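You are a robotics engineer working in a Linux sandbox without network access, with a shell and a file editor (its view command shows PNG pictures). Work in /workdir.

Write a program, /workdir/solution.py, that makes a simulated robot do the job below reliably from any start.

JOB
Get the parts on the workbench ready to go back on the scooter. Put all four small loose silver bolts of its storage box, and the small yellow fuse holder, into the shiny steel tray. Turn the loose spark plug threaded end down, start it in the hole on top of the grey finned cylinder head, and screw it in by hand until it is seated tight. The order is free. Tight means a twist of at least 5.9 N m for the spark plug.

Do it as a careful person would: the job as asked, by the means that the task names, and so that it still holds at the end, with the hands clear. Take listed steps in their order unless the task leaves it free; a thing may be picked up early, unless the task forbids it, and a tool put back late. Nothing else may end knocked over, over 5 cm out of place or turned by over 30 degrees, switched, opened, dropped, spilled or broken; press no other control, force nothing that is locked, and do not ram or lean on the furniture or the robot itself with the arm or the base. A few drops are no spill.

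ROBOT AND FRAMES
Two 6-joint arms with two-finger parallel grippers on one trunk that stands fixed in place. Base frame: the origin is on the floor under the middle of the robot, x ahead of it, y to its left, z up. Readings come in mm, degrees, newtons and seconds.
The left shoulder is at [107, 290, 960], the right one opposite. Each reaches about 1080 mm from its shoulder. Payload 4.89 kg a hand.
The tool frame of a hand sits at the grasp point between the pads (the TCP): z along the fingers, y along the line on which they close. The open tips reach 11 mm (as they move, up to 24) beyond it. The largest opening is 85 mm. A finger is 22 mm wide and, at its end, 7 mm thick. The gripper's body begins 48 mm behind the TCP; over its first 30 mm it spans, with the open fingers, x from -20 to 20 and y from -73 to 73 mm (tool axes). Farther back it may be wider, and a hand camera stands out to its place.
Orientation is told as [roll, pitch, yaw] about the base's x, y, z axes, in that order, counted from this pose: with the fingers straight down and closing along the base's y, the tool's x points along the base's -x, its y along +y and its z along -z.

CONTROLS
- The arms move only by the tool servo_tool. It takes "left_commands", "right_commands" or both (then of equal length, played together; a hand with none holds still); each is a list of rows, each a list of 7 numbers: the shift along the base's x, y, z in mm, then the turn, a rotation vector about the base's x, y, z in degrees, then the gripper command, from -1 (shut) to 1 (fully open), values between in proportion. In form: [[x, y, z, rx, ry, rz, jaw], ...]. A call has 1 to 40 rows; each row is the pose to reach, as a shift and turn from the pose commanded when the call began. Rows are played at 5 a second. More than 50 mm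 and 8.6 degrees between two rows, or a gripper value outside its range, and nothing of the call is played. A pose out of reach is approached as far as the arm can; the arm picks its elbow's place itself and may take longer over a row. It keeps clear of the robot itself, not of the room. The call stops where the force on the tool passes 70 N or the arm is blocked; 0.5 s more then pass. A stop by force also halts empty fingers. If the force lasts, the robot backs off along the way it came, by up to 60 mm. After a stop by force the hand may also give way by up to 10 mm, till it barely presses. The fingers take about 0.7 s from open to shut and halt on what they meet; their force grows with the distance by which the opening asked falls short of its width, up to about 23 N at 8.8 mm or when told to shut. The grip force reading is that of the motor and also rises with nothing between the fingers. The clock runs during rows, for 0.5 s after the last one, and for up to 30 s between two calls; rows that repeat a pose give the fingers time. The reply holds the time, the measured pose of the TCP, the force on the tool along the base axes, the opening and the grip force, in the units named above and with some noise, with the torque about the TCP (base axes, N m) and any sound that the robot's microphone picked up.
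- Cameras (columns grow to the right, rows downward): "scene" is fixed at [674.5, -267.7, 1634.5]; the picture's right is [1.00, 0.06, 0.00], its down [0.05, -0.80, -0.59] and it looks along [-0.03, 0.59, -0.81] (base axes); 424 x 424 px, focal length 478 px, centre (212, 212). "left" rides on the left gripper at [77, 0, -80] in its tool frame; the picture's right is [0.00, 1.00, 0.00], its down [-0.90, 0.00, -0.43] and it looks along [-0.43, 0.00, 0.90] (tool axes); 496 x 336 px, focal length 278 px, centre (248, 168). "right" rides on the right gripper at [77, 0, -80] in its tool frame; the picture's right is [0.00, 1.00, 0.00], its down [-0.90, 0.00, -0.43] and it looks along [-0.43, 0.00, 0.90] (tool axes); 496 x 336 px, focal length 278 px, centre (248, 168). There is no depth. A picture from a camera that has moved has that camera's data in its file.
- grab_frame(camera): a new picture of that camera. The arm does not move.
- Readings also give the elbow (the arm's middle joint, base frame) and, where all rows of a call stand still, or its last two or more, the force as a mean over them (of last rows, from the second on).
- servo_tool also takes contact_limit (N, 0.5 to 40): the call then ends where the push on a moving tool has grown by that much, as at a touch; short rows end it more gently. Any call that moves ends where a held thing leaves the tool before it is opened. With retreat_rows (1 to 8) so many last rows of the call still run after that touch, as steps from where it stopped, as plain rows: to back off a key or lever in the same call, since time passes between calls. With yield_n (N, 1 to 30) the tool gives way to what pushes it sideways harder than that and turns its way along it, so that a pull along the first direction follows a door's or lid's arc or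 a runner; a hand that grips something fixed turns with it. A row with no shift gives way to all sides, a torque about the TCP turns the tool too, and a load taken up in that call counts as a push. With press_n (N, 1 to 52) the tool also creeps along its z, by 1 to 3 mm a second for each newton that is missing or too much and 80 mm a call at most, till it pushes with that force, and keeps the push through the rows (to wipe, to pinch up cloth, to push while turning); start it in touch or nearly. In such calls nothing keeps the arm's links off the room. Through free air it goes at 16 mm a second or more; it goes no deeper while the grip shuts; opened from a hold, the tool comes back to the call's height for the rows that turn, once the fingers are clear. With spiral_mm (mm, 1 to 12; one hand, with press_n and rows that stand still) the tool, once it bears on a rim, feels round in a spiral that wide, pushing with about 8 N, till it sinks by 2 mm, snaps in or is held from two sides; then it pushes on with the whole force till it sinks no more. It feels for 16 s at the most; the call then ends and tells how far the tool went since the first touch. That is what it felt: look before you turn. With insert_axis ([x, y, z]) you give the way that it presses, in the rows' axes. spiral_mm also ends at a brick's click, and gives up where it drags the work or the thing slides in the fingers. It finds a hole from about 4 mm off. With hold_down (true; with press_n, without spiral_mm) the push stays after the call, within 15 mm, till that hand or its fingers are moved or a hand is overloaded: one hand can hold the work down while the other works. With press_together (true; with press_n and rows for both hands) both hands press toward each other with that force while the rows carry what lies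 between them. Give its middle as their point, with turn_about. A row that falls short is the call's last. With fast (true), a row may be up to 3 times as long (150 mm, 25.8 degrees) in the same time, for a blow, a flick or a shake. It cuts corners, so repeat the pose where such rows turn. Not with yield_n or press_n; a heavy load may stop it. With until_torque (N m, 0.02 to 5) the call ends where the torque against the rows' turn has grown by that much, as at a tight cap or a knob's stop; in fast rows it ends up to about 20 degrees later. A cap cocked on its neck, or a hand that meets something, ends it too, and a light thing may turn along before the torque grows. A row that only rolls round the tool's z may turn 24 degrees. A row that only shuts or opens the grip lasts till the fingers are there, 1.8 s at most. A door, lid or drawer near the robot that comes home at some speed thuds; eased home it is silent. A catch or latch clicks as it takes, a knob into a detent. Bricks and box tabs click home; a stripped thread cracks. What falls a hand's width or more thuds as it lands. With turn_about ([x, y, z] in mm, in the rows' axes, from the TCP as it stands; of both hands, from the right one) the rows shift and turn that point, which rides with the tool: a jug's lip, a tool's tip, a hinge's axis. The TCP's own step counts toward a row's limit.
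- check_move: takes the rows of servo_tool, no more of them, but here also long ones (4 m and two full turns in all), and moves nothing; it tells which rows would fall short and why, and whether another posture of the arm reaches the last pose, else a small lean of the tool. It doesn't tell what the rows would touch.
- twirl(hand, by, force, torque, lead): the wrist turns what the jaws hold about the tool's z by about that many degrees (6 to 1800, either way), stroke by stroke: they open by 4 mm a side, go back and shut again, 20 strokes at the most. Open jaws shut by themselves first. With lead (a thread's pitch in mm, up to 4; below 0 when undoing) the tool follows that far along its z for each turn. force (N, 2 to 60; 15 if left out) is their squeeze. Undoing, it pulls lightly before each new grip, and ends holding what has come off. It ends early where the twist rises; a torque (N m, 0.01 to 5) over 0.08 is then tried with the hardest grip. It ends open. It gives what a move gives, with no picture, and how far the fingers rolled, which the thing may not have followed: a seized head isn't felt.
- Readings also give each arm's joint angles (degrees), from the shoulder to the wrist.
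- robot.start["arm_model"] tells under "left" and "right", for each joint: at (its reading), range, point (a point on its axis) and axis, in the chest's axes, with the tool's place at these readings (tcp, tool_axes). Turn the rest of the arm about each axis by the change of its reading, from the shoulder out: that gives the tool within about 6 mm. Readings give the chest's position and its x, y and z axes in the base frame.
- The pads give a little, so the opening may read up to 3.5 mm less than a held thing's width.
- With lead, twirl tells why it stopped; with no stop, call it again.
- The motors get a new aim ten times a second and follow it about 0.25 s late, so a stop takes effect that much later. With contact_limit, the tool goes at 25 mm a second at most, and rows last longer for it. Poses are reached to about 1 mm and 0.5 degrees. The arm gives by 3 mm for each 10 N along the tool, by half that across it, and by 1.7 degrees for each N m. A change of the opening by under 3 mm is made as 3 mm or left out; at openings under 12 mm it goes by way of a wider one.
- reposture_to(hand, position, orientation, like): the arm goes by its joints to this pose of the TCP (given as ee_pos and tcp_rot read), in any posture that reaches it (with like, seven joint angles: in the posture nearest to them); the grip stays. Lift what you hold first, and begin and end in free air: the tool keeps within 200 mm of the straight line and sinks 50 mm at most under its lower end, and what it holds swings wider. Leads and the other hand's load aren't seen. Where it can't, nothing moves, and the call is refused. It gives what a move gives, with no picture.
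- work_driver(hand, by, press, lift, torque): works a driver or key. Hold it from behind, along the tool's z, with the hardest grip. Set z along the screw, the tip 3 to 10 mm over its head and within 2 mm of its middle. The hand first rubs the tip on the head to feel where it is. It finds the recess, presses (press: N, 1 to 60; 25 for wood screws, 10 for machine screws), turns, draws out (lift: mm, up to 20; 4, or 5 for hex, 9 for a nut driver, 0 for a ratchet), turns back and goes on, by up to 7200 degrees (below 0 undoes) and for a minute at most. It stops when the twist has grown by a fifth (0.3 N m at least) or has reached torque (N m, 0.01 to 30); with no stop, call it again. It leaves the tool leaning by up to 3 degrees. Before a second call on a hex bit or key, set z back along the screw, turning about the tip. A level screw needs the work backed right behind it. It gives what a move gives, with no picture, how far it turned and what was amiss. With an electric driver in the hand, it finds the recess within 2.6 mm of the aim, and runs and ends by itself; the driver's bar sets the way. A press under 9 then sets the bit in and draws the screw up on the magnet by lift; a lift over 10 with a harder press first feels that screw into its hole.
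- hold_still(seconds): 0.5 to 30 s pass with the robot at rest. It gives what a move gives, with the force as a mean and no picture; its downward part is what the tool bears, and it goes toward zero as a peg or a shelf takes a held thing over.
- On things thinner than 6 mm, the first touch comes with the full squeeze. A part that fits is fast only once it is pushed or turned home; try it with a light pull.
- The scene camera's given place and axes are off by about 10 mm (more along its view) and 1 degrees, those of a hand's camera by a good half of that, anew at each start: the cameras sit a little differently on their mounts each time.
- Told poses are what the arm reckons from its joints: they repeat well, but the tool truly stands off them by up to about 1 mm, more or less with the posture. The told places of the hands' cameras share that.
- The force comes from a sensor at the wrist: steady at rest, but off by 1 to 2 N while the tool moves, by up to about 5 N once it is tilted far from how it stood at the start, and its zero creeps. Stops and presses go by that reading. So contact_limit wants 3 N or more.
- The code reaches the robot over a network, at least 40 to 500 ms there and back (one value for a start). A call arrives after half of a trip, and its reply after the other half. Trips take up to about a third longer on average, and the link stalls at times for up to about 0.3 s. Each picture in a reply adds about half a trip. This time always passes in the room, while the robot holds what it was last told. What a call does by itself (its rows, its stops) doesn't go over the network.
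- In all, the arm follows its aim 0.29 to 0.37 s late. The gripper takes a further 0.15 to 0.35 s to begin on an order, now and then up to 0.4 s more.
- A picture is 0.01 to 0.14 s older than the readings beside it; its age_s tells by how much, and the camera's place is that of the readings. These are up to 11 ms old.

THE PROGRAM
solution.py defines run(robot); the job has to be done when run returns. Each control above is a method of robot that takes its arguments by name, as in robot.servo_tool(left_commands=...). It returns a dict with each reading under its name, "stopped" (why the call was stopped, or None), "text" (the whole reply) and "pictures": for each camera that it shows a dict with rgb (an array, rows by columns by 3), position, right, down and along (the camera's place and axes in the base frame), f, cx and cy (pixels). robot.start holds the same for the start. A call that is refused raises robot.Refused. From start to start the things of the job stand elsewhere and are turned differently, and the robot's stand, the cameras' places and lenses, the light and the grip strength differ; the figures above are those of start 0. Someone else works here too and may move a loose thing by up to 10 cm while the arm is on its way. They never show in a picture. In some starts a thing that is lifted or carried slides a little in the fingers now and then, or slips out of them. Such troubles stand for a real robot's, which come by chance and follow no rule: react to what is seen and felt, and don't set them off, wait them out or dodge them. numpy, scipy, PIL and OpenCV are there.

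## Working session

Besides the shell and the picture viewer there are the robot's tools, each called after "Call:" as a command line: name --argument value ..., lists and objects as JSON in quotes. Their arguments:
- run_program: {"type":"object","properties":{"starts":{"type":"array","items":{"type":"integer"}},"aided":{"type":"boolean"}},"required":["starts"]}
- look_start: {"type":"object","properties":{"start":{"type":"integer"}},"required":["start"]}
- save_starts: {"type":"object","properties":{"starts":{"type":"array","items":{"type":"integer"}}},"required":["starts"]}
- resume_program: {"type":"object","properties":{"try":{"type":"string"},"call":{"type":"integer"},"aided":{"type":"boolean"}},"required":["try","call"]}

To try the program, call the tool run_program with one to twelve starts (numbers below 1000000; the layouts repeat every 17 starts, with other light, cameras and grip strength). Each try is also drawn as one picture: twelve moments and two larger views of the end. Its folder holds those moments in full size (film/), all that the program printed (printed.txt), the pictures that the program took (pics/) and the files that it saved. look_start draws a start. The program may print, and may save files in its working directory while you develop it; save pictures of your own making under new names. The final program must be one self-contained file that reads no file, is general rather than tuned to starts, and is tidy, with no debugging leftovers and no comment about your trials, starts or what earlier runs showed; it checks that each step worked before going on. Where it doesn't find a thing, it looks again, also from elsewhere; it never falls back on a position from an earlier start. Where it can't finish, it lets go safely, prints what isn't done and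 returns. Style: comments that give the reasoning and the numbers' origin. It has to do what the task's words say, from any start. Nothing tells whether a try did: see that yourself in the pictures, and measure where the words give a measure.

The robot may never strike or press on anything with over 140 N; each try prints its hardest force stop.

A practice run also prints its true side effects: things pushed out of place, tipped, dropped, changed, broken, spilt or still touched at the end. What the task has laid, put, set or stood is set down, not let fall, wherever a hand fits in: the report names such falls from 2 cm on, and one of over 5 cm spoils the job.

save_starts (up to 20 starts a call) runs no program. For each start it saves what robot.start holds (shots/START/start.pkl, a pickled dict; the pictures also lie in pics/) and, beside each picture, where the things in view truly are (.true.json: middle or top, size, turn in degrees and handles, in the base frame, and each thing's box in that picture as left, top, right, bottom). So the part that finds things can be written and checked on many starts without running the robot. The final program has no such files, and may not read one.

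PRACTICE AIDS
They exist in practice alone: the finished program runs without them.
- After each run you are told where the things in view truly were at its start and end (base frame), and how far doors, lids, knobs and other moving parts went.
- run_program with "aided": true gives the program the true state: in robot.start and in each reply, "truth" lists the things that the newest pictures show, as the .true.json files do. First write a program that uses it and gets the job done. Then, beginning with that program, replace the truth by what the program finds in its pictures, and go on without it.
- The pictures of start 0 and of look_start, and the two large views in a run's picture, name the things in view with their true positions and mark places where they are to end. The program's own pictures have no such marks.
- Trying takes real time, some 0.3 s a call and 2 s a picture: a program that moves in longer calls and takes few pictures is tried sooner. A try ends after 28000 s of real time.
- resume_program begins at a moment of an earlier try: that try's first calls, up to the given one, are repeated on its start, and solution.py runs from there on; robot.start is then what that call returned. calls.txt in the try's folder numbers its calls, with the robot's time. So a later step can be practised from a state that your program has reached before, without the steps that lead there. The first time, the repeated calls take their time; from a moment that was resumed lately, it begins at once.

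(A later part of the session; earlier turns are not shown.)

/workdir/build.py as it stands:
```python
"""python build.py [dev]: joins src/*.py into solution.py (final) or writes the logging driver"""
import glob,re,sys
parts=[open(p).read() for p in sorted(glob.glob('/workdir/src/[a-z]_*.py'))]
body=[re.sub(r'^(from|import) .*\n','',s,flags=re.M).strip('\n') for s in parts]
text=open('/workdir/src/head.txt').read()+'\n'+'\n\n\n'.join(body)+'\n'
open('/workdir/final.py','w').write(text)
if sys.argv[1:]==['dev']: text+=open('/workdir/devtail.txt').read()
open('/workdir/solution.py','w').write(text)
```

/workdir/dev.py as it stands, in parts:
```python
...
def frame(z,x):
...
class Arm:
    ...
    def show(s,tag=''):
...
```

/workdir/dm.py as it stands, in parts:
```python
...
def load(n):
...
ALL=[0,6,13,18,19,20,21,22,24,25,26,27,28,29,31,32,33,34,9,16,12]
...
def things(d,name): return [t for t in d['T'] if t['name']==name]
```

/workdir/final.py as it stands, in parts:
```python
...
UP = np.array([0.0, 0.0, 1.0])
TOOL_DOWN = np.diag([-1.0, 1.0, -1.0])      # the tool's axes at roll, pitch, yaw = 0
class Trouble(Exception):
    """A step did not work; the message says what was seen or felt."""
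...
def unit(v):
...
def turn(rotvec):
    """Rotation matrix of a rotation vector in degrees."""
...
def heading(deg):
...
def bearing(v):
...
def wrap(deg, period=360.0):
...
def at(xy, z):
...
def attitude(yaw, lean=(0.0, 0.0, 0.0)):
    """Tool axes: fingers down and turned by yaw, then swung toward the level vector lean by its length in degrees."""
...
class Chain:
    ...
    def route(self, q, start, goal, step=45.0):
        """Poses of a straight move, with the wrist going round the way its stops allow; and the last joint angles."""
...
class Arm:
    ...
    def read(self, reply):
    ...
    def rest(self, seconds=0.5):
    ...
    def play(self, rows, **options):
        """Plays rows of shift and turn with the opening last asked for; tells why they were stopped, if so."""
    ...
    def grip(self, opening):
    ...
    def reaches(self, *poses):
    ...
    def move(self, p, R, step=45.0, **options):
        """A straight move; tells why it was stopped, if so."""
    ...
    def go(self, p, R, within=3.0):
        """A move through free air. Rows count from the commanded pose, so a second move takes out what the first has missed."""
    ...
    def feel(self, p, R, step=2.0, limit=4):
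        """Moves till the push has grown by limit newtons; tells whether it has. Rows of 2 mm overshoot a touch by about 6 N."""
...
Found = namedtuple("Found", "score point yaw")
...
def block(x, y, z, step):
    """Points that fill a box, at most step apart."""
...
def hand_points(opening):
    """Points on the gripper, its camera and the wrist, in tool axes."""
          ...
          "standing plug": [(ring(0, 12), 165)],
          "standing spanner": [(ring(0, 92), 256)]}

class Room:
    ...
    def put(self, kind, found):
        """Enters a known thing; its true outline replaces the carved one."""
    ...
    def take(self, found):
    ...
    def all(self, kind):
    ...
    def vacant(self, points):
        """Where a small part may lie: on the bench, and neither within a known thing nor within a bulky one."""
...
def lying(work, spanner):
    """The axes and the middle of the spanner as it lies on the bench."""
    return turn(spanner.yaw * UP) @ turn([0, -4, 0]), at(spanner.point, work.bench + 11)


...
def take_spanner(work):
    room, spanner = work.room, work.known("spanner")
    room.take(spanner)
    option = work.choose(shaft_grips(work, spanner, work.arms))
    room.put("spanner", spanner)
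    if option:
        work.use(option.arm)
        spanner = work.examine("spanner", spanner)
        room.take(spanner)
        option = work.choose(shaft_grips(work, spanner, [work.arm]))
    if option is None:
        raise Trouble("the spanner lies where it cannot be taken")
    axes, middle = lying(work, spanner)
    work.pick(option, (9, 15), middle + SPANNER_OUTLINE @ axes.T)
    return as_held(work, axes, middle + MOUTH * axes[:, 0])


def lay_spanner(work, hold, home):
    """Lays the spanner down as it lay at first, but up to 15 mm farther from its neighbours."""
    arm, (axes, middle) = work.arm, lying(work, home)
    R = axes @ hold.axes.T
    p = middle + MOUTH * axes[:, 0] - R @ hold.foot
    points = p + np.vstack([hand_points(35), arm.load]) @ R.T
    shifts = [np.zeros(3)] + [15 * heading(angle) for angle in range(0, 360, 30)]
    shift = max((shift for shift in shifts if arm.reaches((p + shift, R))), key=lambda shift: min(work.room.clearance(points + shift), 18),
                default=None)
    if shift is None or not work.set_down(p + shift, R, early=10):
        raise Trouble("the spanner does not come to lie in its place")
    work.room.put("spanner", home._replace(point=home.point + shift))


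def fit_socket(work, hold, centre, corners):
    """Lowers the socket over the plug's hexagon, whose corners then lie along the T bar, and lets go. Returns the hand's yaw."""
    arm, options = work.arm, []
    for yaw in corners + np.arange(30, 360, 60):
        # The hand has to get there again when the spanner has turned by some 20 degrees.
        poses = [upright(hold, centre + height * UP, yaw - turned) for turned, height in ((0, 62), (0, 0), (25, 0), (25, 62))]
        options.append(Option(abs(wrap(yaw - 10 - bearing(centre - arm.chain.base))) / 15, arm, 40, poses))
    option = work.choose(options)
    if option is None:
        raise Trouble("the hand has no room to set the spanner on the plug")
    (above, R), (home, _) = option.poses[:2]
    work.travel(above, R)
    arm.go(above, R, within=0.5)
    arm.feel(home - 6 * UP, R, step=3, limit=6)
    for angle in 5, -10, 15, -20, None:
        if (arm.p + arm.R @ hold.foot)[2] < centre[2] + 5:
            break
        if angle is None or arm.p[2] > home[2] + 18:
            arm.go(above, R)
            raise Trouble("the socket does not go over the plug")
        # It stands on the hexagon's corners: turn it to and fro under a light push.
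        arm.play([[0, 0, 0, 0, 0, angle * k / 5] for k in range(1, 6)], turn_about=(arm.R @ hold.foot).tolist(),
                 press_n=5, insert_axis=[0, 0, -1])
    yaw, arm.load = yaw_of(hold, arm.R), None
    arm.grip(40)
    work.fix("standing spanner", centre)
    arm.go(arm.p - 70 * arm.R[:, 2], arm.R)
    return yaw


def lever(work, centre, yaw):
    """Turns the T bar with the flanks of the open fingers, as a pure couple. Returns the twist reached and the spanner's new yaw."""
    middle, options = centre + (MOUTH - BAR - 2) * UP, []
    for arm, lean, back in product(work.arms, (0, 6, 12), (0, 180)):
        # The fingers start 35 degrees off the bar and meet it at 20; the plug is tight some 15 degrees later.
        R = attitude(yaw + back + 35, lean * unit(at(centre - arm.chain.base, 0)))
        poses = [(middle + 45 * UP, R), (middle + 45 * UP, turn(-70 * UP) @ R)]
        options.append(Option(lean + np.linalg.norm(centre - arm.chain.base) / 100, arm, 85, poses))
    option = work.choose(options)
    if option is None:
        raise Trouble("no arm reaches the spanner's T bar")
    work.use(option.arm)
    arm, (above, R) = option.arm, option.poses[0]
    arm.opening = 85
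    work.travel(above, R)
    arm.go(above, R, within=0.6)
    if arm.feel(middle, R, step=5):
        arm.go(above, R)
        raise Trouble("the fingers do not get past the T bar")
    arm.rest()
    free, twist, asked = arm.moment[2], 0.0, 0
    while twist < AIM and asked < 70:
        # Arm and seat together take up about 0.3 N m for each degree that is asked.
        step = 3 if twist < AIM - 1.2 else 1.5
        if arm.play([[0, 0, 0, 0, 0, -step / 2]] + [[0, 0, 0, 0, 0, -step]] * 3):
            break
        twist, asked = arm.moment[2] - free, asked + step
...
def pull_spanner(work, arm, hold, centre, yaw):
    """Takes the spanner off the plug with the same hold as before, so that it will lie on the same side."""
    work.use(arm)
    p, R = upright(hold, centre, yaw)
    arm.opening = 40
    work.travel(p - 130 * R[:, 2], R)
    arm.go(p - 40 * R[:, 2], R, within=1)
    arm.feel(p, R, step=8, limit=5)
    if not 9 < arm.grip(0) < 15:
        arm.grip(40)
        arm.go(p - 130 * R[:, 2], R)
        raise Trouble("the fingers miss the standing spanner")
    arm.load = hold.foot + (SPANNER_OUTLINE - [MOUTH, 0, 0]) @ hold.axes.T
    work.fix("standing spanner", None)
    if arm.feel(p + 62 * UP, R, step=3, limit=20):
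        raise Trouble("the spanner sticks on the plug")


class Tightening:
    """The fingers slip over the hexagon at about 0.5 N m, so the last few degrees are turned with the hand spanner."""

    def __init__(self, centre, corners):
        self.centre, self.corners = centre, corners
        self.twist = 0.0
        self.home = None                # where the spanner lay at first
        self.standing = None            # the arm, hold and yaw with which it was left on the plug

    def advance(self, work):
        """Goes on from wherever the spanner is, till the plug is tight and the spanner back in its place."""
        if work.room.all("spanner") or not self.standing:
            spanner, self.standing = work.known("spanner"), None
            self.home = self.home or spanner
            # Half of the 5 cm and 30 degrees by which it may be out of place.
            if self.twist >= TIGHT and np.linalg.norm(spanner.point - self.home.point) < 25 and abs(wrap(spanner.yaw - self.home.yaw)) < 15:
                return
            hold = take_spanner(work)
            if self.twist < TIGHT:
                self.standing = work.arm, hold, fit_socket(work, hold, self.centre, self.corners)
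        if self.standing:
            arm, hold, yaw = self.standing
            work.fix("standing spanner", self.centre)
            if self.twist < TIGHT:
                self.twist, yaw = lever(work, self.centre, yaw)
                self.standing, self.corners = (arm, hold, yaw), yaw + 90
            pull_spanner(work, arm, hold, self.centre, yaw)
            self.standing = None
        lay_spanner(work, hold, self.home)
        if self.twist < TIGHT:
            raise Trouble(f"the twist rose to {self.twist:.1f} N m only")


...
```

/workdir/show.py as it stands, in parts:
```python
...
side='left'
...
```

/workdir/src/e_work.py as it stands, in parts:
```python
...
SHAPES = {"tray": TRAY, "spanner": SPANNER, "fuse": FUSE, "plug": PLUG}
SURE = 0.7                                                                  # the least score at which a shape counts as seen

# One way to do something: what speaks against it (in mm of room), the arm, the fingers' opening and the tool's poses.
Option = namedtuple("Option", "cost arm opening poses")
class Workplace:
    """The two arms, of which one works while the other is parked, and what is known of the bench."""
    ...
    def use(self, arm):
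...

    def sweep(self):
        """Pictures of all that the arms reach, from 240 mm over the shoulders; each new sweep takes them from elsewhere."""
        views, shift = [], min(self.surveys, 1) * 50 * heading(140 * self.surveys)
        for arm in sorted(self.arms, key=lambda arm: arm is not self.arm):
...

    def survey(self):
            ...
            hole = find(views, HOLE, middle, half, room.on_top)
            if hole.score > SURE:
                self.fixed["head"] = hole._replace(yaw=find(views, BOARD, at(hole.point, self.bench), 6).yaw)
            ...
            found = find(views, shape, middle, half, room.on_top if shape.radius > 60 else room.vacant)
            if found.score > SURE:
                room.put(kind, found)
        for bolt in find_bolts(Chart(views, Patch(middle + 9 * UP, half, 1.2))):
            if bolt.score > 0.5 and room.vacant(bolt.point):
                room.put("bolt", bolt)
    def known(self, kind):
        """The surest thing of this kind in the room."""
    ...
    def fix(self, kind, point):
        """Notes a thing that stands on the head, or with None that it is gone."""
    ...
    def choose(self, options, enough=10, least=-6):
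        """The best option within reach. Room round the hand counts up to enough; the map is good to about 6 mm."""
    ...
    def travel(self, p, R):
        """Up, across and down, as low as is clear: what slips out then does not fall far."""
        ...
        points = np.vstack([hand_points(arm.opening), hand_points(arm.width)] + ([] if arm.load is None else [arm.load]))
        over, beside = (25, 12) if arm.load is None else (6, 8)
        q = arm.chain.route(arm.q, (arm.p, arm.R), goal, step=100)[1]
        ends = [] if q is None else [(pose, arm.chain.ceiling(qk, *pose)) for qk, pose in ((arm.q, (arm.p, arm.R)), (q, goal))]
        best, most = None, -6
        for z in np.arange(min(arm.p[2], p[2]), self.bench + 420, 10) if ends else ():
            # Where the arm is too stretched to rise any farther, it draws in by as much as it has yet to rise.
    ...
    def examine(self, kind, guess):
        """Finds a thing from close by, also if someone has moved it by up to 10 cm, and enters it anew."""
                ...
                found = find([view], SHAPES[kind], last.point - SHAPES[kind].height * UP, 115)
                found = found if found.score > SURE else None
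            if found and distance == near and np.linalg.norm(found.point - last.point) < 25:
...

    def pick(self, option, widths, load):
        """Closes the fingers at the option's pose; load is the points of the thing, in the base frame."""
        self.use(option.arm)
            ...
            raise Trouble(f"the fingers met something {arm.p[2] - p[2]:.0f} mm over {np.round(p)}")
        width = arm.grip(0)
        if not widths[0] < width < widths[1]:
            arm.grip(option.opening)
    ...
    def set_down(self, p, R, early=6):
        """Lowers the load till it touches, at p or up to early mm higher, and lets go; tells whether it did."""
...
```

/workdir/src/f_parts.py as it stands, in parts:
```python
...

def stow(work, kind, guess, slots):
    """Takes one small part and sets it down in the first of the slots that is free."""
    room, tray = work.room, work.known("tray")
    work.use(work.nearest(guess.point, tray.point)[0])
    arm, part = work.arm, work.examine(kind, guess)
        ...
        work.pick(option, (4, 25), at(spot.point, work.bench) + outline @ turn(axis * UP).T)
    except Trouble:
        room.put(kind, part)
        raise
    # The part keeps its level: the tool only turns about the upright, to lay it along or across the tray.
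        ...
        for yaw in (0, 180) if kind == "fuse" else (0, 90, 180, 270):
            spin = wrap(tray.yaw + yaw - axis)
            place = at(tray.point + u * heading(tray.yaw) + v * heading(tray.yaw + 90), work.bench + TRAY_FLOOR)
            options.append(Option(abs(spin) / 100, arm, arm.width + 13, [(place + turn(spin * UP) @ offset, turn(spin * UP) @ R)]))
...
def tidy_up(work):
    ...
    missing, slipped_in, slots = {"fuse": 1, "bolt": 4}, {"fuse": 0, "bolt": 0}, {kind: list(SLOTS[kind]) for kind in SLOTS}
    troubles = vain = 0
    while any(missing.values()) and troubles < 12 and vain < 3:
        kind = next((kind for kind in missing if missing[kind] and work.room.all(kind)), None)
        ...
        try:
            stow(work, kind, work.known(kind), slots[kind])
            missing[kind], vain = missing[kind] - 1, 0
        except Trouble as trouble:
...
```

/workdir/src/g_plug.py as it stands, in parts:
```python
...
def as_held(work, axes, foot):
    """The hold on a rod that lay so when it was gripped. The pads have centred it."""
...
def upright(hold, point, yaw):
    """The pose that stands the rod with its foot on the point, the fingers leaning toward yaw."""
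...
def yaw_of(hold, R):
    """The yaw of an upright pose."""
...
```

```bash
cd /workdir
cat > src/h_spanner.py <<'E'
from g_plug import *

# The spanner, from its middle: the socket's mouth at 77.5 mm, the T bar at -72.5. It lies with the socket raised by 4 degrees.
SPANNER_OUTLINE = np.vstack([block((5, 77.5), (-11, 11), (-11, 11), 12), block((-78, 5), (-6, 6), (-6, 6), 12),
                             block((-78, -67), (-90, 90), (-5, 5), 12)])
MOUTH, BAR = 77.5, -72.5
TIGHT, AIM = 5.9, 7.2                   # N m: what is asked, and that with a margin for the sensor and the socket's drag


def lying(work, spanner):
    """The axes and the middle of the spanner as it lies on the bench."""
    return turn(spanner.yaw * UP) @ turn([0, -4.4, 0]), at(spanner.point, work.bench + 10.6)


def shaft_grips(work, spanner, home, arms):
    """The shaft, near the centre of weight, between fingers that lean toward the socket; the same hold must reach its home.

    The shaft has twelve flats and rolls off its edges, so the hand is rolled by 15 degrees to meet two flats.
    """
    for arm, lean, rolled in product(arms, (28, 35, 20), (15, -15)):
        poses = []
        for axes, middle in lying(work, spanner), lying(work, home):
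            R, p = axes @ turn([rolled, 0, 0]) @ attitude(180, (lean - 4.4, 0, 0)), middle - 14 * axes[:, 0]
            # The finger tips go as deep as they can, their lowest corner 1.5 mm over the bench.
            p = p + R[:, 2] * ((p + hand_points(24) @ R.T)[:, 2].min() - work.bench - 1.5) / -R[2, 2]
            poses += [(p, R), (p + 100 * UP, R)]
        yield Option(abs(lean - 28) / 4, arm, 24, poses)


def take_spanner(work, home):
    room, spanner = work.room, work.known("spanner")
    room.take(spanner)
    option = work.choose(shaft_grips(work, spanner, home, work.arms))
    room.put("spanner", spanner)
    if option:
        work.use(option.arm)
        spanner = work.examine("spanner", spanner)
        room.take(spanner)
        option = work.choose(shaft_grips(work, spanner, home, [work.arm]))
    if option is None:
        raise Trouble("the spanner lies where it cannot be taken")
    axes, middle = lying(work, spanner)
    work.pick(option, (9, 15), middle + SPANNER_OUTLINE @ axes.T, deeper=2.5)
    return as_held(work, axes, middle + MOUTH * axes[:, 0])


def lay_spanner(work, hold, home):
    """Lays the spanner down as it lay at first, but up to 15 mm farther from its neighbours."""
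    arm, (axes, middle) = work.arm, lying(work, home)
    R = axes @ hold.axes.T
    p = middle + MOUTH * axes[:, 0] - R @ hold.foot
    points = p + np.vstack([hand_points(25), arm.load]) @ R.T
    shifts = [shift for shift in [np.zeros(3)] + [15 * heading(angle) for angle in range(0, 360, 30)] if arm.reaches((p + shift, R))]
    shift = max(shifts, key=lambda shift: min(work.room.clearance(points + shift), 18), default=None)
    if shift is None or not work.set_down(p + shift, R, early=10):
        raise Trouble("the spanner does not come to lie in its place")
    work.room.put("spanner", home._replace(point=home.point + shift))


def fit_socket(work, hold, centre, corners):
    """Lowers the socket over the plug, its T bar along the hexagon's corners, and lets go. Returns the hold's yaw."""
    arm, options = work.arm, []
    for yaw in corners + np.arange(30, 360, 60):
        # The hand has to get there again when the spanner has turned by some 20 degrees.
        poses = [upright(hold, centre + height * UP, yaw - turned) for turned, height in ((0, 62), (0, 0), (25, 0), (25, 62))]
        options.append(Option(abs(wrap(yaw - 10 - bearing(centre - arm.chain.base))) / 15, arm, 40, poses))
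    option = work.choose(options)
    if option is None:
        raise Trouble("the hand has no room to set the spanner on the plug")
    (above, R), mouth = option.poses[0], lambda: arm.p + arm.R @ hold.foot - centre
    work.travel(above, R)
    arm.go(above, R, within=0.7)
    arm.feel(above - 68 * UP, R, step=3, limit=5)
    # The mouth may land on the terminal, 47 mm over the boss, or on the ceramic, 39; from the collar down, 17, it is guided.
    for _ in range(3):
        if mouth()[2] > 25:
            arm.play([np.zeros(6)] * 2, press_n=6, insert_axis=[0, 0, -1], spiral_mm=6)
    # Over the plug, and not beside it, the socket is held from both sides.
    arm.play([[0, 0, 3, 0, 0, 0]])
    across, forces = unit(np.cross(arm.R[:, 2], UP)), []
    for shift in 4, -8, 4:
        arm.play([np.r_[shift * across, 0, 0, 0]] * 3)
        forces.append(arm.force @ across)
    if mouth()[2] > 25 or np.linalg.norm(mouth()[:2]) > 8 or forces[1] - forces[0] < 2:
        arm.move(at(arm.p, above[2]), arm.R)
        raise Trouble("the socket does not go over the plug")
    # If it still stands on the hexagon's corners, it sinks by its own weight once it is turned.
    yaw, arm.load = yaw_of(hold, arm.R), None
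    arm.grip(40)
    work.fix("standing spanner", centre)
    arm.go(arm.p - 70 * arm.R[:, 2], arm.R)
    return yaw


def lever(work, centre, yaw):
    """Turns the T bar with the flanks of the open fingers, as a pure couple. Returns the twist reached and the spanner's new yaw."""
    middle, options = centre + (MOUTH - BAR - 2) * UP, []
    for arm, lean, back in product(work.arms, (0, 6, 12), (0, 180)):
        # The fingers start 45 degrees off the bar and meet it at 20; the plug is tight some 15 degrees later.
        R = attitude(yaw + back + 45, lean * heading(bearing(centre - arm.chain.base) + 30))
        poses = [(middle + 45 * UP, R), (middle + 20 * UP, turn(-85 * UP) @ R)]
        options.append(Option(lean + np.linalg.norm(centre - arm.chain.base) / 100, arm, 85, poses))
    option = work.choose(options)
    if option is None:
        raise Trouble("no arm reaches the spanner's T bar")
    work.use(option.arm)
    arm, (above, R) = option.arm, option.poses[0]
    arm.opening = 85
    work.travel(above, R)
    arm.go(above, R, within=1)
    if arm.feel(middle, R, step=5):
        arm.go(above, R)
        raise Trouble("the fingers do not get past the T bar")
    arm.rest()
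    free, twist, asked = arm.moment[2], 0.0, 0
    while twist < AIM and asked < 80:
        # Arm and seat together take up at most 0.6 N m for each degree that is asked.
        step = np.clip((AIM - twist) / 0.6, 0.8, 6)
        if arm.play([[0, 0, 0, 0, 0, -step / 2]] + [[0, 0, 0, 0, 0, -step]] * 3):
            break
        twist, asked = arm.moment[2] - free, asked + step
    yaw += min(wrap(bearing(arm.R[:, 1]) - bearing(R[:, 1])) + 25, 0)
    arm.play([[0, 0, 0, 0, 0, 3 * k] for k in range(1, 10)])
    arm.move(above, R)
    return twist, yaw


def pull_spanner(work, arm, hold, centre, yaw):
    """Takes the spanner off the plug with the same hold as before, so that it will lie on the same side."""
    work.use(arm)
    p, R = upright(hold, centre, yaw)
    arm.opening = 40
    work.travel(p - 130 * R[:, 2], R)
    arm.go(p - 40 * R[:, 2], R, within=1)
    arm.feel(p, R, step=8, limit=5)
    if not 9 < arm.grip(0) < 15:
        arm.grip(40)
        arm.go(p - 130 * R[:, 2], R)
        raise Trouble("the fingers miss the standing spanner")
    arm.load = hold.foot + (SPANNER_OUTLINE - [MOUTH, 0, 0]) @ hold.axes.T
    if arm.feel(p + 62 * UP, R, step=3, limit=20):
        raise Trouble("the spanner sticks on the plug")
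    work.fix("standing spanner", None)


class Tightening:
    """The fingers slip over the hexagon at about 0.5 N m, so the last few degrees are turned with the hand spanner."""

    def __init__(self, centre, corners):
        self.centre, self.corners = centre, corners
        self.twist = 0.0
        self.home = None                # where the spanner lay at first
        self.standing = None            # the arm, hold and yaw with which it was left on the plug

    def advance(self, work):
        """Goes on from wherever the spanner is, till the plug is tight and the spanner back in its place."""
        if work.room.all("spanner") or not self.standing:
            spanner, self.standing = work.known("spanner"), None
            self.home = self.home or spanner
            work.fix("standing spanner", None)
            # Half of the 5 cm and 30 degrees by which it may be out of place.
            if self.twist >= TIGHT and np.linalg.norm(spanner.point - self.home.point) < 25 and abs(wrap(spanner.yaw - self.home.yaw)) < 15:
                return
            hold = take_spanner(work, self.home)
            if self.twist < TIGHT:
                self.standing = work.arm, hold, fit_socket(work, hold, self.centre, self.corners)
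        if self.standing:
            arm, hold, yaw = self.standing
            for _ in range(3):
                if self.twist < AIM:
                    twist, yaw = lever(work, self.centre, yaw)
                    self.twist, self.standing, self.corners = max(twist, self.twist), (arm, hold, yaw), yaw + 90
            pull_spanner(work, arm, hold, self.centre, yaw)
            self.standing = None
        lay_spanner(work, hold, self.home)
        if self.twist < TIGHT:
            raise Trouble(f"the twist rose to {self.twist:.1f} N m only")
E
python - <<'E'
p='src/e_work.py'; s=open(p).read()
s=s.replace('''SURE = 0.7                                                                  # the least score at which a shape counts as seen
''','''# The least score at which a shape counts as seen. A long T-wrench looks much like the spanner.
SURE = {"head": 0.7, "tray": 0.7, "spanner": 0.9, "fuse": 0.7, "plug": 0.7}
''')
s=s.replace('if hole.score > SURE:','if hole.score > SURE["head"]:').replace('            if found.score > SURE:','            if found.score > SURE[kind]:').replace('found if found.score > SURE else','found if found.score > SURE[kind] else')
s=s.replace('''            if bolt.score > 0.5 and room.vacant(bolt.point):''','''            if bolt.score > 0.5 and room.vacant(bolt.point) and self.near(bolt.point):''')
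s=s.replace('''    def sweep(self):''','''    def near(self, point):
        """Whether an arm can take a thing there, with its fingers leaning out."""
        return min(np.linalg.norm((point - arm.chain.base)[:2]) for arm in self.arms) < 1030

    def sweep(self):''')
s=s.replace('''        over, beside = (25, 12) if arm.load is None else (6, 8)
        q = ''','''        overs, beside = ((25, 5), 12) if arm.load is None else ((6,), 8)
        q = ''')
s=s.replace('''        for z in np.arange(min(arm.p[2], p[2]), self.bench + 420, 10) if ends else ():''','''        for over, z in product(overs if ends else (), np.arange(min(arm.p[2], p[2]), self.bench + 420, 10)):''')
s=s.replace('''    def pick(self, option, widths, load):
        """Closes the fingers at the option's pose; load is the points of the thing, in the base frame."""''','''    def pick(self, option, widths, load, deeper=0):
        """Closes the fingers at the option's pose; load is the points of the thing, in the base frame.

        The lower finger of a rolled hand rises as it closes, so the hand may then go deeper by so many mm.
        """''')
s=s.replace('''        width = arm.grip(0)
        if not widths[0] < width''','''        if deeper:
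            arm.grip(widths[1])
            arm.feel(p + deeper * R[:, 2], R, step=1)
        width = arm.grip(0)
        if not widths[0] < width''')
open(p,'w').write(s)

p='src/f_parts.py'; s=open(p).read()
s=s.replace('''def stow(work, kind, guess, slots):
    """Takes one small part and sets it down in the first of the slots that is free."""
    room, tray = work.room, work.known("tray")
''','''def stow(work, kind, guess, slots, layout):
    """Takes one small part and sets it down in the first of the slots that is free; layout tells the tray's ends apart."""
    room, tray = work.room, work.known("tray")
    along = layout + wrap(tray.yaw - layout, 180)
''')
s=s.replace("spin = wrap(tray.yaw + yaw - axis)","spin = wrap(along + yaw - axis)").replace("u * heading(tray.yaw) + v * heading(tray.yaw + 90)","u * heading(along) + v * heading(along + 90)")
s=s.replace('''    except Trouble:
        room.put(kind, part)
        raise''','''    except Trouble:
        room.put(kind, part._replace(score=0.9 * guess.score))  # so the others come first
        raise''')
s=s.replace('''    troubles = vain = 0
''','''    troubles, vain, layout = 0, 0, None
''')
s=s.replace('''        try:
            stow(work, kind, work.known(kind), slots[kind])''','''        layout = work.known("tray").yaw if layout is None else layout
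        try:
            stow(work, kind, work.known(kind), slots[kind], layout)''')
open(p,'w').write(s)
E
cat > t_x.py <<'E'
from dm import *; from i_job import *
st=pickle.load(open('shots/0/start.pkl','rb'))
class R: start=st
w=Workplace(R); w.bench=800
class Free:
    def clearance(s,p): return 50
w.room=Free()
for arm in w.arms:
    goal=(np.array([350,480*np.sign(arm.chain.base[1]),1150.]),TOOL_DOWN); arm.q=arm.chain.route(arm.q,(arm.p,arm.R),goal)[1]; arm.p,arm.R=goal
seen=set()
for n in ALL:
    if n%17 in seen: continue
    seen.add(n%17); d=load(n)
    F=lambda name,dy:Found(1,np.array(things(d,name)[0]['centre']),things(d,name)[0]['yaw']+dy)
    head=F('cylinder head',90); hole=at(head.point,898); sp=F('plug spanner',90); pl=F('spark plug',90)
    line=f'{n%17} {hole[:2]}'
    for o in shaft_grips(w,sp,sp,w.arms):
        if o.arm.reaches(*o.poses):
            axes,middle=lying(w,sp); w.origin=o.poses[0]; h=as_held(w,axes,middle+MOUTH*axes[:,0])
            ok=[o.arm.reaches(*[upright(h,hole+z*UP,y-t) for t,z in ((0,62),(0,0),(25,0),(25,62))]) for y in range(0,360,15)]
            line+=f' {o.arm.side[0]}{o.cost:.1f}{"+" if h.axes[1,2]>0 else "-"}:{sum(ok)*15}'
    middle=hole+148*UP; L=[]
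    for arm,lean in product(w.arms,(0,6,12)):
        ok=[]
        for yaw in range(0,180,15):
            Rs=[attitude(yaw+back+45,lean*heading(bearing(hole-arm.chain.base)+30)) for back in (0,180)]
            ok.append(any(arm.reaches((middle+45*UP,R),(middle+20*UP,turn(-85*UP)@R)) for R in Rs))
        L.append(sum(ok))
    print(line,L)
print(h)
E
python t_x.py
```

```text
0 [905. 368.] l0.0-:150 l0.0+:150 l1.8-:150 l1.8+:150 l2.0-:90 l2.0+:90 [0, 12, 12, 0, 0, 0]
6 [650. 170.] l0.0-:240 l0.0+:240 l1.8-:240 l1.8+:240 l2.0-:120 l2.0+:120 [12, 12, 12, 0, 12, 12]
13 [ 850. -130.] l2.0+:90 [0, 0, 0, 0, 12, 12]
1 [750.  70.] l0.0-:180 l0.0+:180 l1.8-:180 l1.8+:180 l2.0-:90 l2.0+:90 [12, 12, 12, 0, 12, 12]
2 [750. -30.] l0.0+:165 l1.8+:165 l2.0+:90 r0.0+:165 r1.8+:180 [12, 12, 12, 12, 12, 12]
3 [800. -80.] l0.0+:135 l1.8+:135 l2.0+:105 r1.8+:165 [0, 0, 0, 12, 12, 12]
4 [750. -30.] l0.0+:165 l1.8+:165 l2.0+:90 r0.0+:165 r1.8+:180 [12, 12, 12, 12, 12, 12]
5 [700. 120.] l0.0-:195 l0.0+:195 l1.8-:210 l1.8+:210 l2.0-:90 l2.0+:90 [12, 12, 12, 0, 12, 12]
7 [700.  20.] l0.0-:180 l0.0+:180 l1.8-:195 l1.8+:195 l2.0-:90 l2.0+:90 r0.0+:165 r1.8+:165 [12, 12, 12, 12, 12, 12]
8 [700. -80.] l0.0-:150 l0.0+:150 l1.8-:150 l1.8+:150 l2.0-:105 l2.0+:105 r0.0+:180 r1.8+:210 r2.0+:90 [12, 12, 12, 12, 12, 12]
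9 [650. 170.] l0.0-:240 l0.0+:240 l1.8-:240 l1.8+:240 l2.0-:120 l2.0+:120 [12, 12, 12, 0, 12, 12]
10 [800. -80.] l0.0+:135 l1.8+:135 l2.0+:105 r1.8+:165 [0, 0, 0, 12, 12, 12]
11 [ 650. -130.] l0.0-:165 l0.0+:165 l1.8-:165 l1.8+:165 l2.0-:90 l2.0+:90 r0.0-:225 r0.0+:225 r1.8-:240 r1.8+:240 r2.0-:120 r2.0+:120 [12, 12, 12, 12, 12, 12]
12 [834. 226.] l0.0-:165 l0.0+:165 l1.8-:165 l1.8+:165 l2.0-:90 l2.0+:90 [12, 12, 12, 0, 0, 0]
14 [750. 170.] l0.0-:180 l0.0+:180 l1.8-:195 l1.8+:195 l2.0-:90 l2.0+:90 [12, 12, 12, 0, 0, 0]
15 [700. 220.] l0.0-:225 l0.0+:225 l1.8-:225 l1.8+:225 l2.0-:120 l2.0+:120 [12, 12, 12, 0, 0, 0]
16 [700. -80.] l0.0-:150 l0.0+:150 l1.8-:150 l1.8+:150 l2.0-:105 l2.0+:105 r0.0+:180 r1.8+:210 r2.0+:90 [12, 12, 12, 12, 12, 12]
Hold(axes=array([[ 0.96,  0.07,  0.26],
       [-0.  , -0.97,  0.26],
       [ 0.27, -0.25, -0.93]]), foot=array([88.13,  0.  , 48.9 ]))
```

```bash
cd /workdir; python - <<'E'
p='src/h_spanner.py'; s=open(p).read()
a=s.index('    if not 9 < arm.grip(0) < 15:\n        arm.grip(40)'); b=s.index('class Tightening')
s=s[:a]+'''    if 9 < arm.grip(0) < 15:
        arm.load = hold.foot + (SPANNER_OUTLINE - [MOUTH, 0, 0]) @ hold.axes.T
        if not arm.feel(p + 62 * UP, R, step=3, limit=20):
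            return work.fix("standing spanner", None)
    arm.load = None
    arm.grip(40)
    arm.go(arm.p - 130 * R[:, 2], R)
    raise Trouble("the spanner does not come off the plug")


'''+s[b:]
s=s.replace("poses += [(p, R), (p + 100 * UP, R)]","poses += [(p, R), (p + 60 * UP, R)]")
open(p,'w').write(s)
E
cat > t_y.py <<'E'
exec(open('t_x.py').read().split('seen=set()')[0])
for dx in (0,5,10,15,20,30,40):
    sp=Found(1,np.array([940+dx,157,811.]),90); print(dx,[(o.arm.side,o.cost) for o in shaft_grips(w,sp,sp,w.arms) if o.arm.reaches(*o.poses)])
E
python t_y.py; python build.py dev
```

```text
0 [('left', 0.0), ('left', 2.0)]
5 [('left', 2.0)]
10 [('left', 2.0)]
15 [('left', 2.0)]
20 []
30 []
40 []
```

Call:
run_program --starts '[13,1,10,6]' --aided true

```text
start 13: the program ran to its end; ended at 1463 s after 801 calls; force stops 0; side effects: plug spanner was pushed out of place; picture: runs/030_start13/film.png
truly, at the start (base frame, mm): box bolt middle [550.0, -307.0, 807.0], turned -93.0 degrees; parts tray middle [650.0, -220.0, 812.0], turned -90.0 degrees; box bolt middle [520.0, -227.0, 807.0], turned -96.0 degrees; box bolt middle [652.0, -5.0, 811.0], turned -148.0 degrees; box bolt middle [523.0, 142.0, 811.0], turned 111.0 degrees; fuse holder middle [451.0, -286.0, 806.0], turned -2.0 degrees; cylinder head middle [850.0, -130.0, 849.0], turned -90.0 degrees; spark plug middle [616.0, -70.0, 808.0], turned -90.0 degrees; drive case cover middle [750.0, 119.0, 813.0], turned -90.0 degrees; 8 mm T-wrench middle [765.0, -402.0, 806.0], turned 0.0 degrees; left bench drawer middle [589.0, -145.0, 670.0], slid to 0.0 (shut 0.0, open 340.0)
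truly, at the end (base frame, mm): box bolt middle [550.0, -307.0, 807.0], turned -93.0 degrees; parts tray middle [650.0, -220.0, 812.0], turned -90.0 degrees; box bolt middle [520.0, -227.0, 807.0], turned -96.0 degrees; box bolt middle [652.0, -5.0, 811.0], turned -148.0 degrees; box bolt middle [523.0, 142.0, 811.0], turned 111.0 degrees; fuse holder middle [630.0, -198.0, 810.0], turned 91.0 degrees; cylinder head middle [850.0, -130.0, 849.0], turned -90.0 degrees; scooter battery middle [870.0, -350.0, 850.0], turned -15.0 degrees; plug spanner middle [850.0, -130.0, 975.0], turned 84.0 degrees; air box lid middle [1080.0, -420.0, 871.0], turned -90.0 degrees; air filter box middle [1080.0, -400.0, 825.0], turned -90.0 degrees; measuring jug middle [1090.0, -150.0, 872.0], turned -90.0 degrees; 8 mm T-wrench middle [765.0, -402.0, 806.0], turned 0.0 degrees; new air filter middle [1060.0, -650.0, 810.0], turned -82.0 degrees
truly, parts that move: left bench drawer slides from 0 (shut) to 340 (open) mm: 0 at the start, 0 to 0 on the way, 0 at the end; right bench drawer slides from 0 (shut) to 340 (open) mm: 0 at the start, 0 to 0 on the way, 0 at the end
Trouble: it slipped out of the right hand at [591. -72. 925.]
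Trouble: the fingers have no room at the plug
Trouble: the fingers have no room at the plug
Trouble: no arm reaches the spanner's T bar
Trouble: no arm reaches the spanner's T bar
Trouble: no arm reaches the spanner's T bar
Trouble: no arm reaches the spanner's T bar
Trouble: no arm reaches the spanner's T bar
With the bolt: the right arm does not reach [ 918. -319. 1018.]
With the bolt: the right arm has no clear way to [ 548. -317.  910.]
With the bolt: the right arm has no clear way to [ 518. -237.  910.]
With the bolt: the right arm has no clear way to [645. -11. 910.]
With the bolt: the right arm has no clear way to [517. 135. 910.]
With the bolt: the right arm has no clear way to [ 937. -313. 1001.]
With the bolt: the right arm has no clear way to [ 548. -317.  910.]
With the bolt: the right arm has no clear way to [ 518. -237.  910.]
With the bolt: the right arm has no clear way to [645. -11. 910.]
With the bolt: the right arm has no clear way to [517. 135. 910.]
With the bolt: the right arm has no clear way to [ 937. -313. 1001.]
With the bolt: the right arm has no clear way to [ 548. -317.  910.]
Not done: the plug is not tight; 4 bolt not in the tray; the rest of the job, as the right arm has no clear way to [ 350. -480. 1150.]

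start 1: the program ran to its end; ended at 1173 s after 618 calls; force stops 0; side effects: plug spanner was pushed out of place; picture: runs/030_start1/film.png
truly, at the start (base frame, mm): box bolt middle [450.0, -107.0, 807.0], turned -93.0 degrees; parts tray middle [550.0, -20.0, 812.0], turned -90.0 degrees; box bolt middle [420.0, -27.0, 807.0], turned -96.0 degrees; box bolt middle [331.0, 251.0, 811.0], turned 37.0 degrees; box bolt middle [356.0, 1.0, 811.0], turned -106.0 degrees; fuse holder middle [517.0, 269.0, 806.0], turned 89.0 degrees; cylinder head middle [750.0, 70.0, 849.0], turned -90.0 degrees; drive case cover middle [650.0, 319.0, 813.0], turned -90.0 degrees; spark plug middle [516.0, 130.0, 808.0], turned -90.0 degrees; plug spanner middle [840.0, 357.0, 811.0], turned 0.0 degrees; scooter battery middle [770.0, -150.0, 850.0], turned -15.0 degrees; 8 mm T-wrench middle [665.0, -202.0, 806.0], turned 0.0 degrees
truly, at the end (base frame, mm): box bolt middle [534.0, -61.0, 811.0], turned -180.0 degrees; parts tray middle [550.0, -20.0, 812.0], turned -90.0 degrees; box bolt middle [567.0, -61.0, 811.0], turned 0.0 degrees; box bolt middle [331.0, 251.0, 811.0], turned 37.0 degrees; box bolt middle [565.0, 21.0, 815.0], turned -159.0 degrees; fuse holder middle [532.0, 1.0, 810.0], turned 90.0 degrees; cylinder head middle [750.0, 70.0, 849.0], turned -90.0 degrees
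truly, parts that move: left bench drawer slides from 0 (shut) to 340 (open) mm: 0 at the start, 0 to 0 on the way, 0 at the end; right bench drawer slides from 0 (shut) to 340 (open) mm: 0 at the start, 0 to 0 on the way, 0 at the end
Trouble: no arm reaches the spanner's T bar
Trouble: no arm reaches the spanner's T bar
Trouble: no arm reaches the spanner's T bar
Trouble: no arm reaches the spanner's T bar
Trouble: no arm reaches the spanner's T bar
With the bolt: the left arm finds no place to look at [904.  96. 808.]
With the bolt: the left arm finds no place to look at [904.  96. 808.]
With the bolt: the left arm finds no place to look at [904.  96. 808.]
With the bolt: the left arm finds no place to look at [904.  96. 808.]
With the bolt: the left arm finds no place to look at [904.  96. 808.]
With the bolt: the left arm finds no place to look at [904.  96. 808.]
With the bolt: the left arm finds no place to look at [904.  96. 808.]
With the bolt: the left arm finds no place to look at [904.  96. 808.]
With the bolt: the left arm finds no place to look at [904.  96. 808.]
With the bolt: the left arm finds no place to look at [904.  96. 808.]
With the bolt: the left arm finds no place to look at [904.  96. 808.]
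With the bolt: the left arm finds no place to look at [904.  96. 808.]
Not done: the plug is not tight; 1 bolt not in the tray

start 10: the program ran to its end; ended at 1559 s after 788 calls; force stops 0; side effects: plug spanner was pushed out of place; picture: runs/030_start10/film.png
truly, at the start (base frame, mm): box bolt middle [500.0, -257.0, 807.0], turned -93.0 degrees; parts tray middle [600.0, -115.0, 812.0], turned 167.0 degrees; box bolt middle [470.0, -177.0, 807.0], turned -96.0 degrees; box bolt middle [486.0, 14.0, 811.0], turned 101.0 degrees; box bolt middle [485.0, 210.0, 811.0], turned 83.0 degrees; fuse holder middle [559.0, 51.0, 806.0], turned -59.0 degrees; cylinder head middle [800.0, -80.0, 849.0], turned -90.0 degrees; spark plug middle [566.0, -20.0, 808.0], turned -90.0 degrees; scooter battery middle [820.0, -300.0, 850.0], turned -15.0 degrees; 8 mm T-wrench middle [715.0, -352.0, 806.0], turned 0.0 degrees; drive case cover middle [700.0, 169.0, 813.0], turned -90.0 degrees
truly, at the end (base frame, mm): box bolt middle [620.0, -224.0, 811.0], turned 0.0 degrees; parts tray middle [588.0, -199.0, 812.0], turned 165.0 degrees; box bolt middle [635.0, -191.0, 811.0], turned -106.0 degrees; box bolt middle [550.0, -173.0, 815.0], turned 126.0 degrees; box bolt middle [593.0, -179.0, 810.0], turned -15.0 degrees; fuse holder middle [564.0, -211.0, 810.0], turned -15.0 degrees; cylinder head middle [800.0, -80.0, 849.0], turned -90.0 degrees
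truly, parts that move: left bench drawer slides from 0 (shut) to 340 (open) mm: 0 at the start, 0 to 0 on the way, 0 at the end
Trouble: it slipped out of the left hand at [885. 201. 968.]
Trouble: no arm reaches the spanner's T bar
Trouble: no arm reaches the spanner's T bar
Trouble: no arm reaches the spanner's T bar
Trouble: no arm reaches the spanner's T bar
With the bolt: the bolt is not to be seen near [ 923. -277.  809.]
With the bolt: the right arm finds no place to look at [956. -48. 809.]
With the bolt: it slipped out of the right hand at [ 592. -181.  867.]
Not done: the plug is not tight

start 6: the program ran to its end; ended at 1438 s after 822 calls; force stops 0; side effects: plug spanner was pushed out of place; picture: runs/030_start6/film.png
truly, at the start (base frame, mm): box bolt middle [350.0, -7.0, 807.0], turned -93.0 degrees; parts tray middle [472.0, 115.0, 812.0], turned -9.0 degrees; box bolt middle [320.0, 73.0, 807.0], turned -96.0 degrees; box bolt middle [301.0, 116.0, 811.0], turned 21.0 degrees; box bolt middle [230.0, 236.0, 811.0], turned 61.0 degrees; fuse holder middle [254.0, 153.0, 806.0], turned -66.0 degrees; cylinder head middle [650.0, 170.0, 849.0], turned -90.0 degrees; scooter battery middle [670.0, -50.0, 850.0], turned -15.0 degrees; drive case cover middle [550.0, 419.0, 813.0], turned -90.0 degrees; 8 mm T-wrench middle [565.0, -102.0, 806.0], turned 0.0 degrees; plug spanner middle [740.0, 457.0, 811.0], turned 0.0 degrees; spark plug middle [416.0, 230.0, 808.0], turned -90.0 degrees; air box lid middle [880.0, -120.0, 871.0], turned -90.0 degrees; lid middle [910.0, 510.0, 1015.0], turned -80.0 degrees; measuring jug middle [890.0, 150.0, 872.0], turned -90.0 degrees; air filter box middle [880.0, -100.0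, 825.0], turned -90.0 degrees
truly, at the end (base frame, mm): box bolt middle [510.0, 90.0, 811.0], turned 173.0 degrees; parts tray middle [472.0, 115.0, 812.0], turned -9.0 degrees; box bolt middle [432.0, 139.0, 811.0], turned 172.0 degrees; box bolt middle [474.0, 136.0, 815.0], turned -24.0 degrees; box bolt middle [230.0, 236.0, 811.0], turned 61.0 degrees; fuse holder middle [449.0, 100.0, 810.0], turned -10.0 degrees; cylinder head middle [650.0, 170.0, 849.0], turned -90.0 degrees; wire brush middle [760.0, -690.0, 820.0], turned -88.0 degrees; cross screwdriver middle [830.0, -690.0, 815.0], turned -90.0 degrees; pliers middle [892.0, -692.0, 808.0], turned -85.0 degrees; spanner middle [960.0, -680.0, 804.0], turned -90.0 degrees; drive case cover middle [550.0, 419.0, 813.0], turned -90.0 degrees
truly, parts that move: left bench drawer slides from 0 (shut) to 340 (open) mm: 0 at the start, 0 to 0 on the way, 0 at the end; compressor switch turns from 0 (shut) to 90 (open) degrees: 0 at the start, 0 to 0 on the way, 0 at the end
Trouble: the right arm fell short of [393. 228. 853.]
Trouble: the right arm fell short of [393. 228. 873.]
Trouble: no arm reaches the spanner's T bar
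Trouble: no arm reaches the spanner's T bar
Trouble: no arm reaches the spanner's T bar
Trouble: no arm reaches the spanner's T bar
Trouble: no arm reaches the spanner's T bar
With the bolt: the bolt is not to be seen near [ 837. -841.  808.]
With the bolt: the right arm has no clear way to [ 847. -868.  988.]
With the bolt: the right arm has no clear way to [ 929. -868.  900.]
With the bolt: the right arm has no clear way to [ 929. -868.  900.]
With the bolt: the right arm has no clear way to [ 929. -868.  900.]
With the bolt: the right arm has no clear way to [ 929. -868.  900.]
With the bolt: the right arm has no clear way to [ 929. -868.  900.]
With the bolt: the right arm has no clear way to [ 929. -868.  900.]
With the bolt: the right arm has no clear way to [ 929. -868.  900.]
With the bolt: the right arm has no clear way to [ 929. -868.  900.]
With the bolt: the right arm has no clear way to [ 929. -868.  900.]
With the bolt: the right arm has no clear way to [ 929. -868.  900.]
Not done: the plug is not tight; 1 bolt not in the tray; the rest of the job, as the right arm has no clear way to [ 350. -480. 1150.]
```

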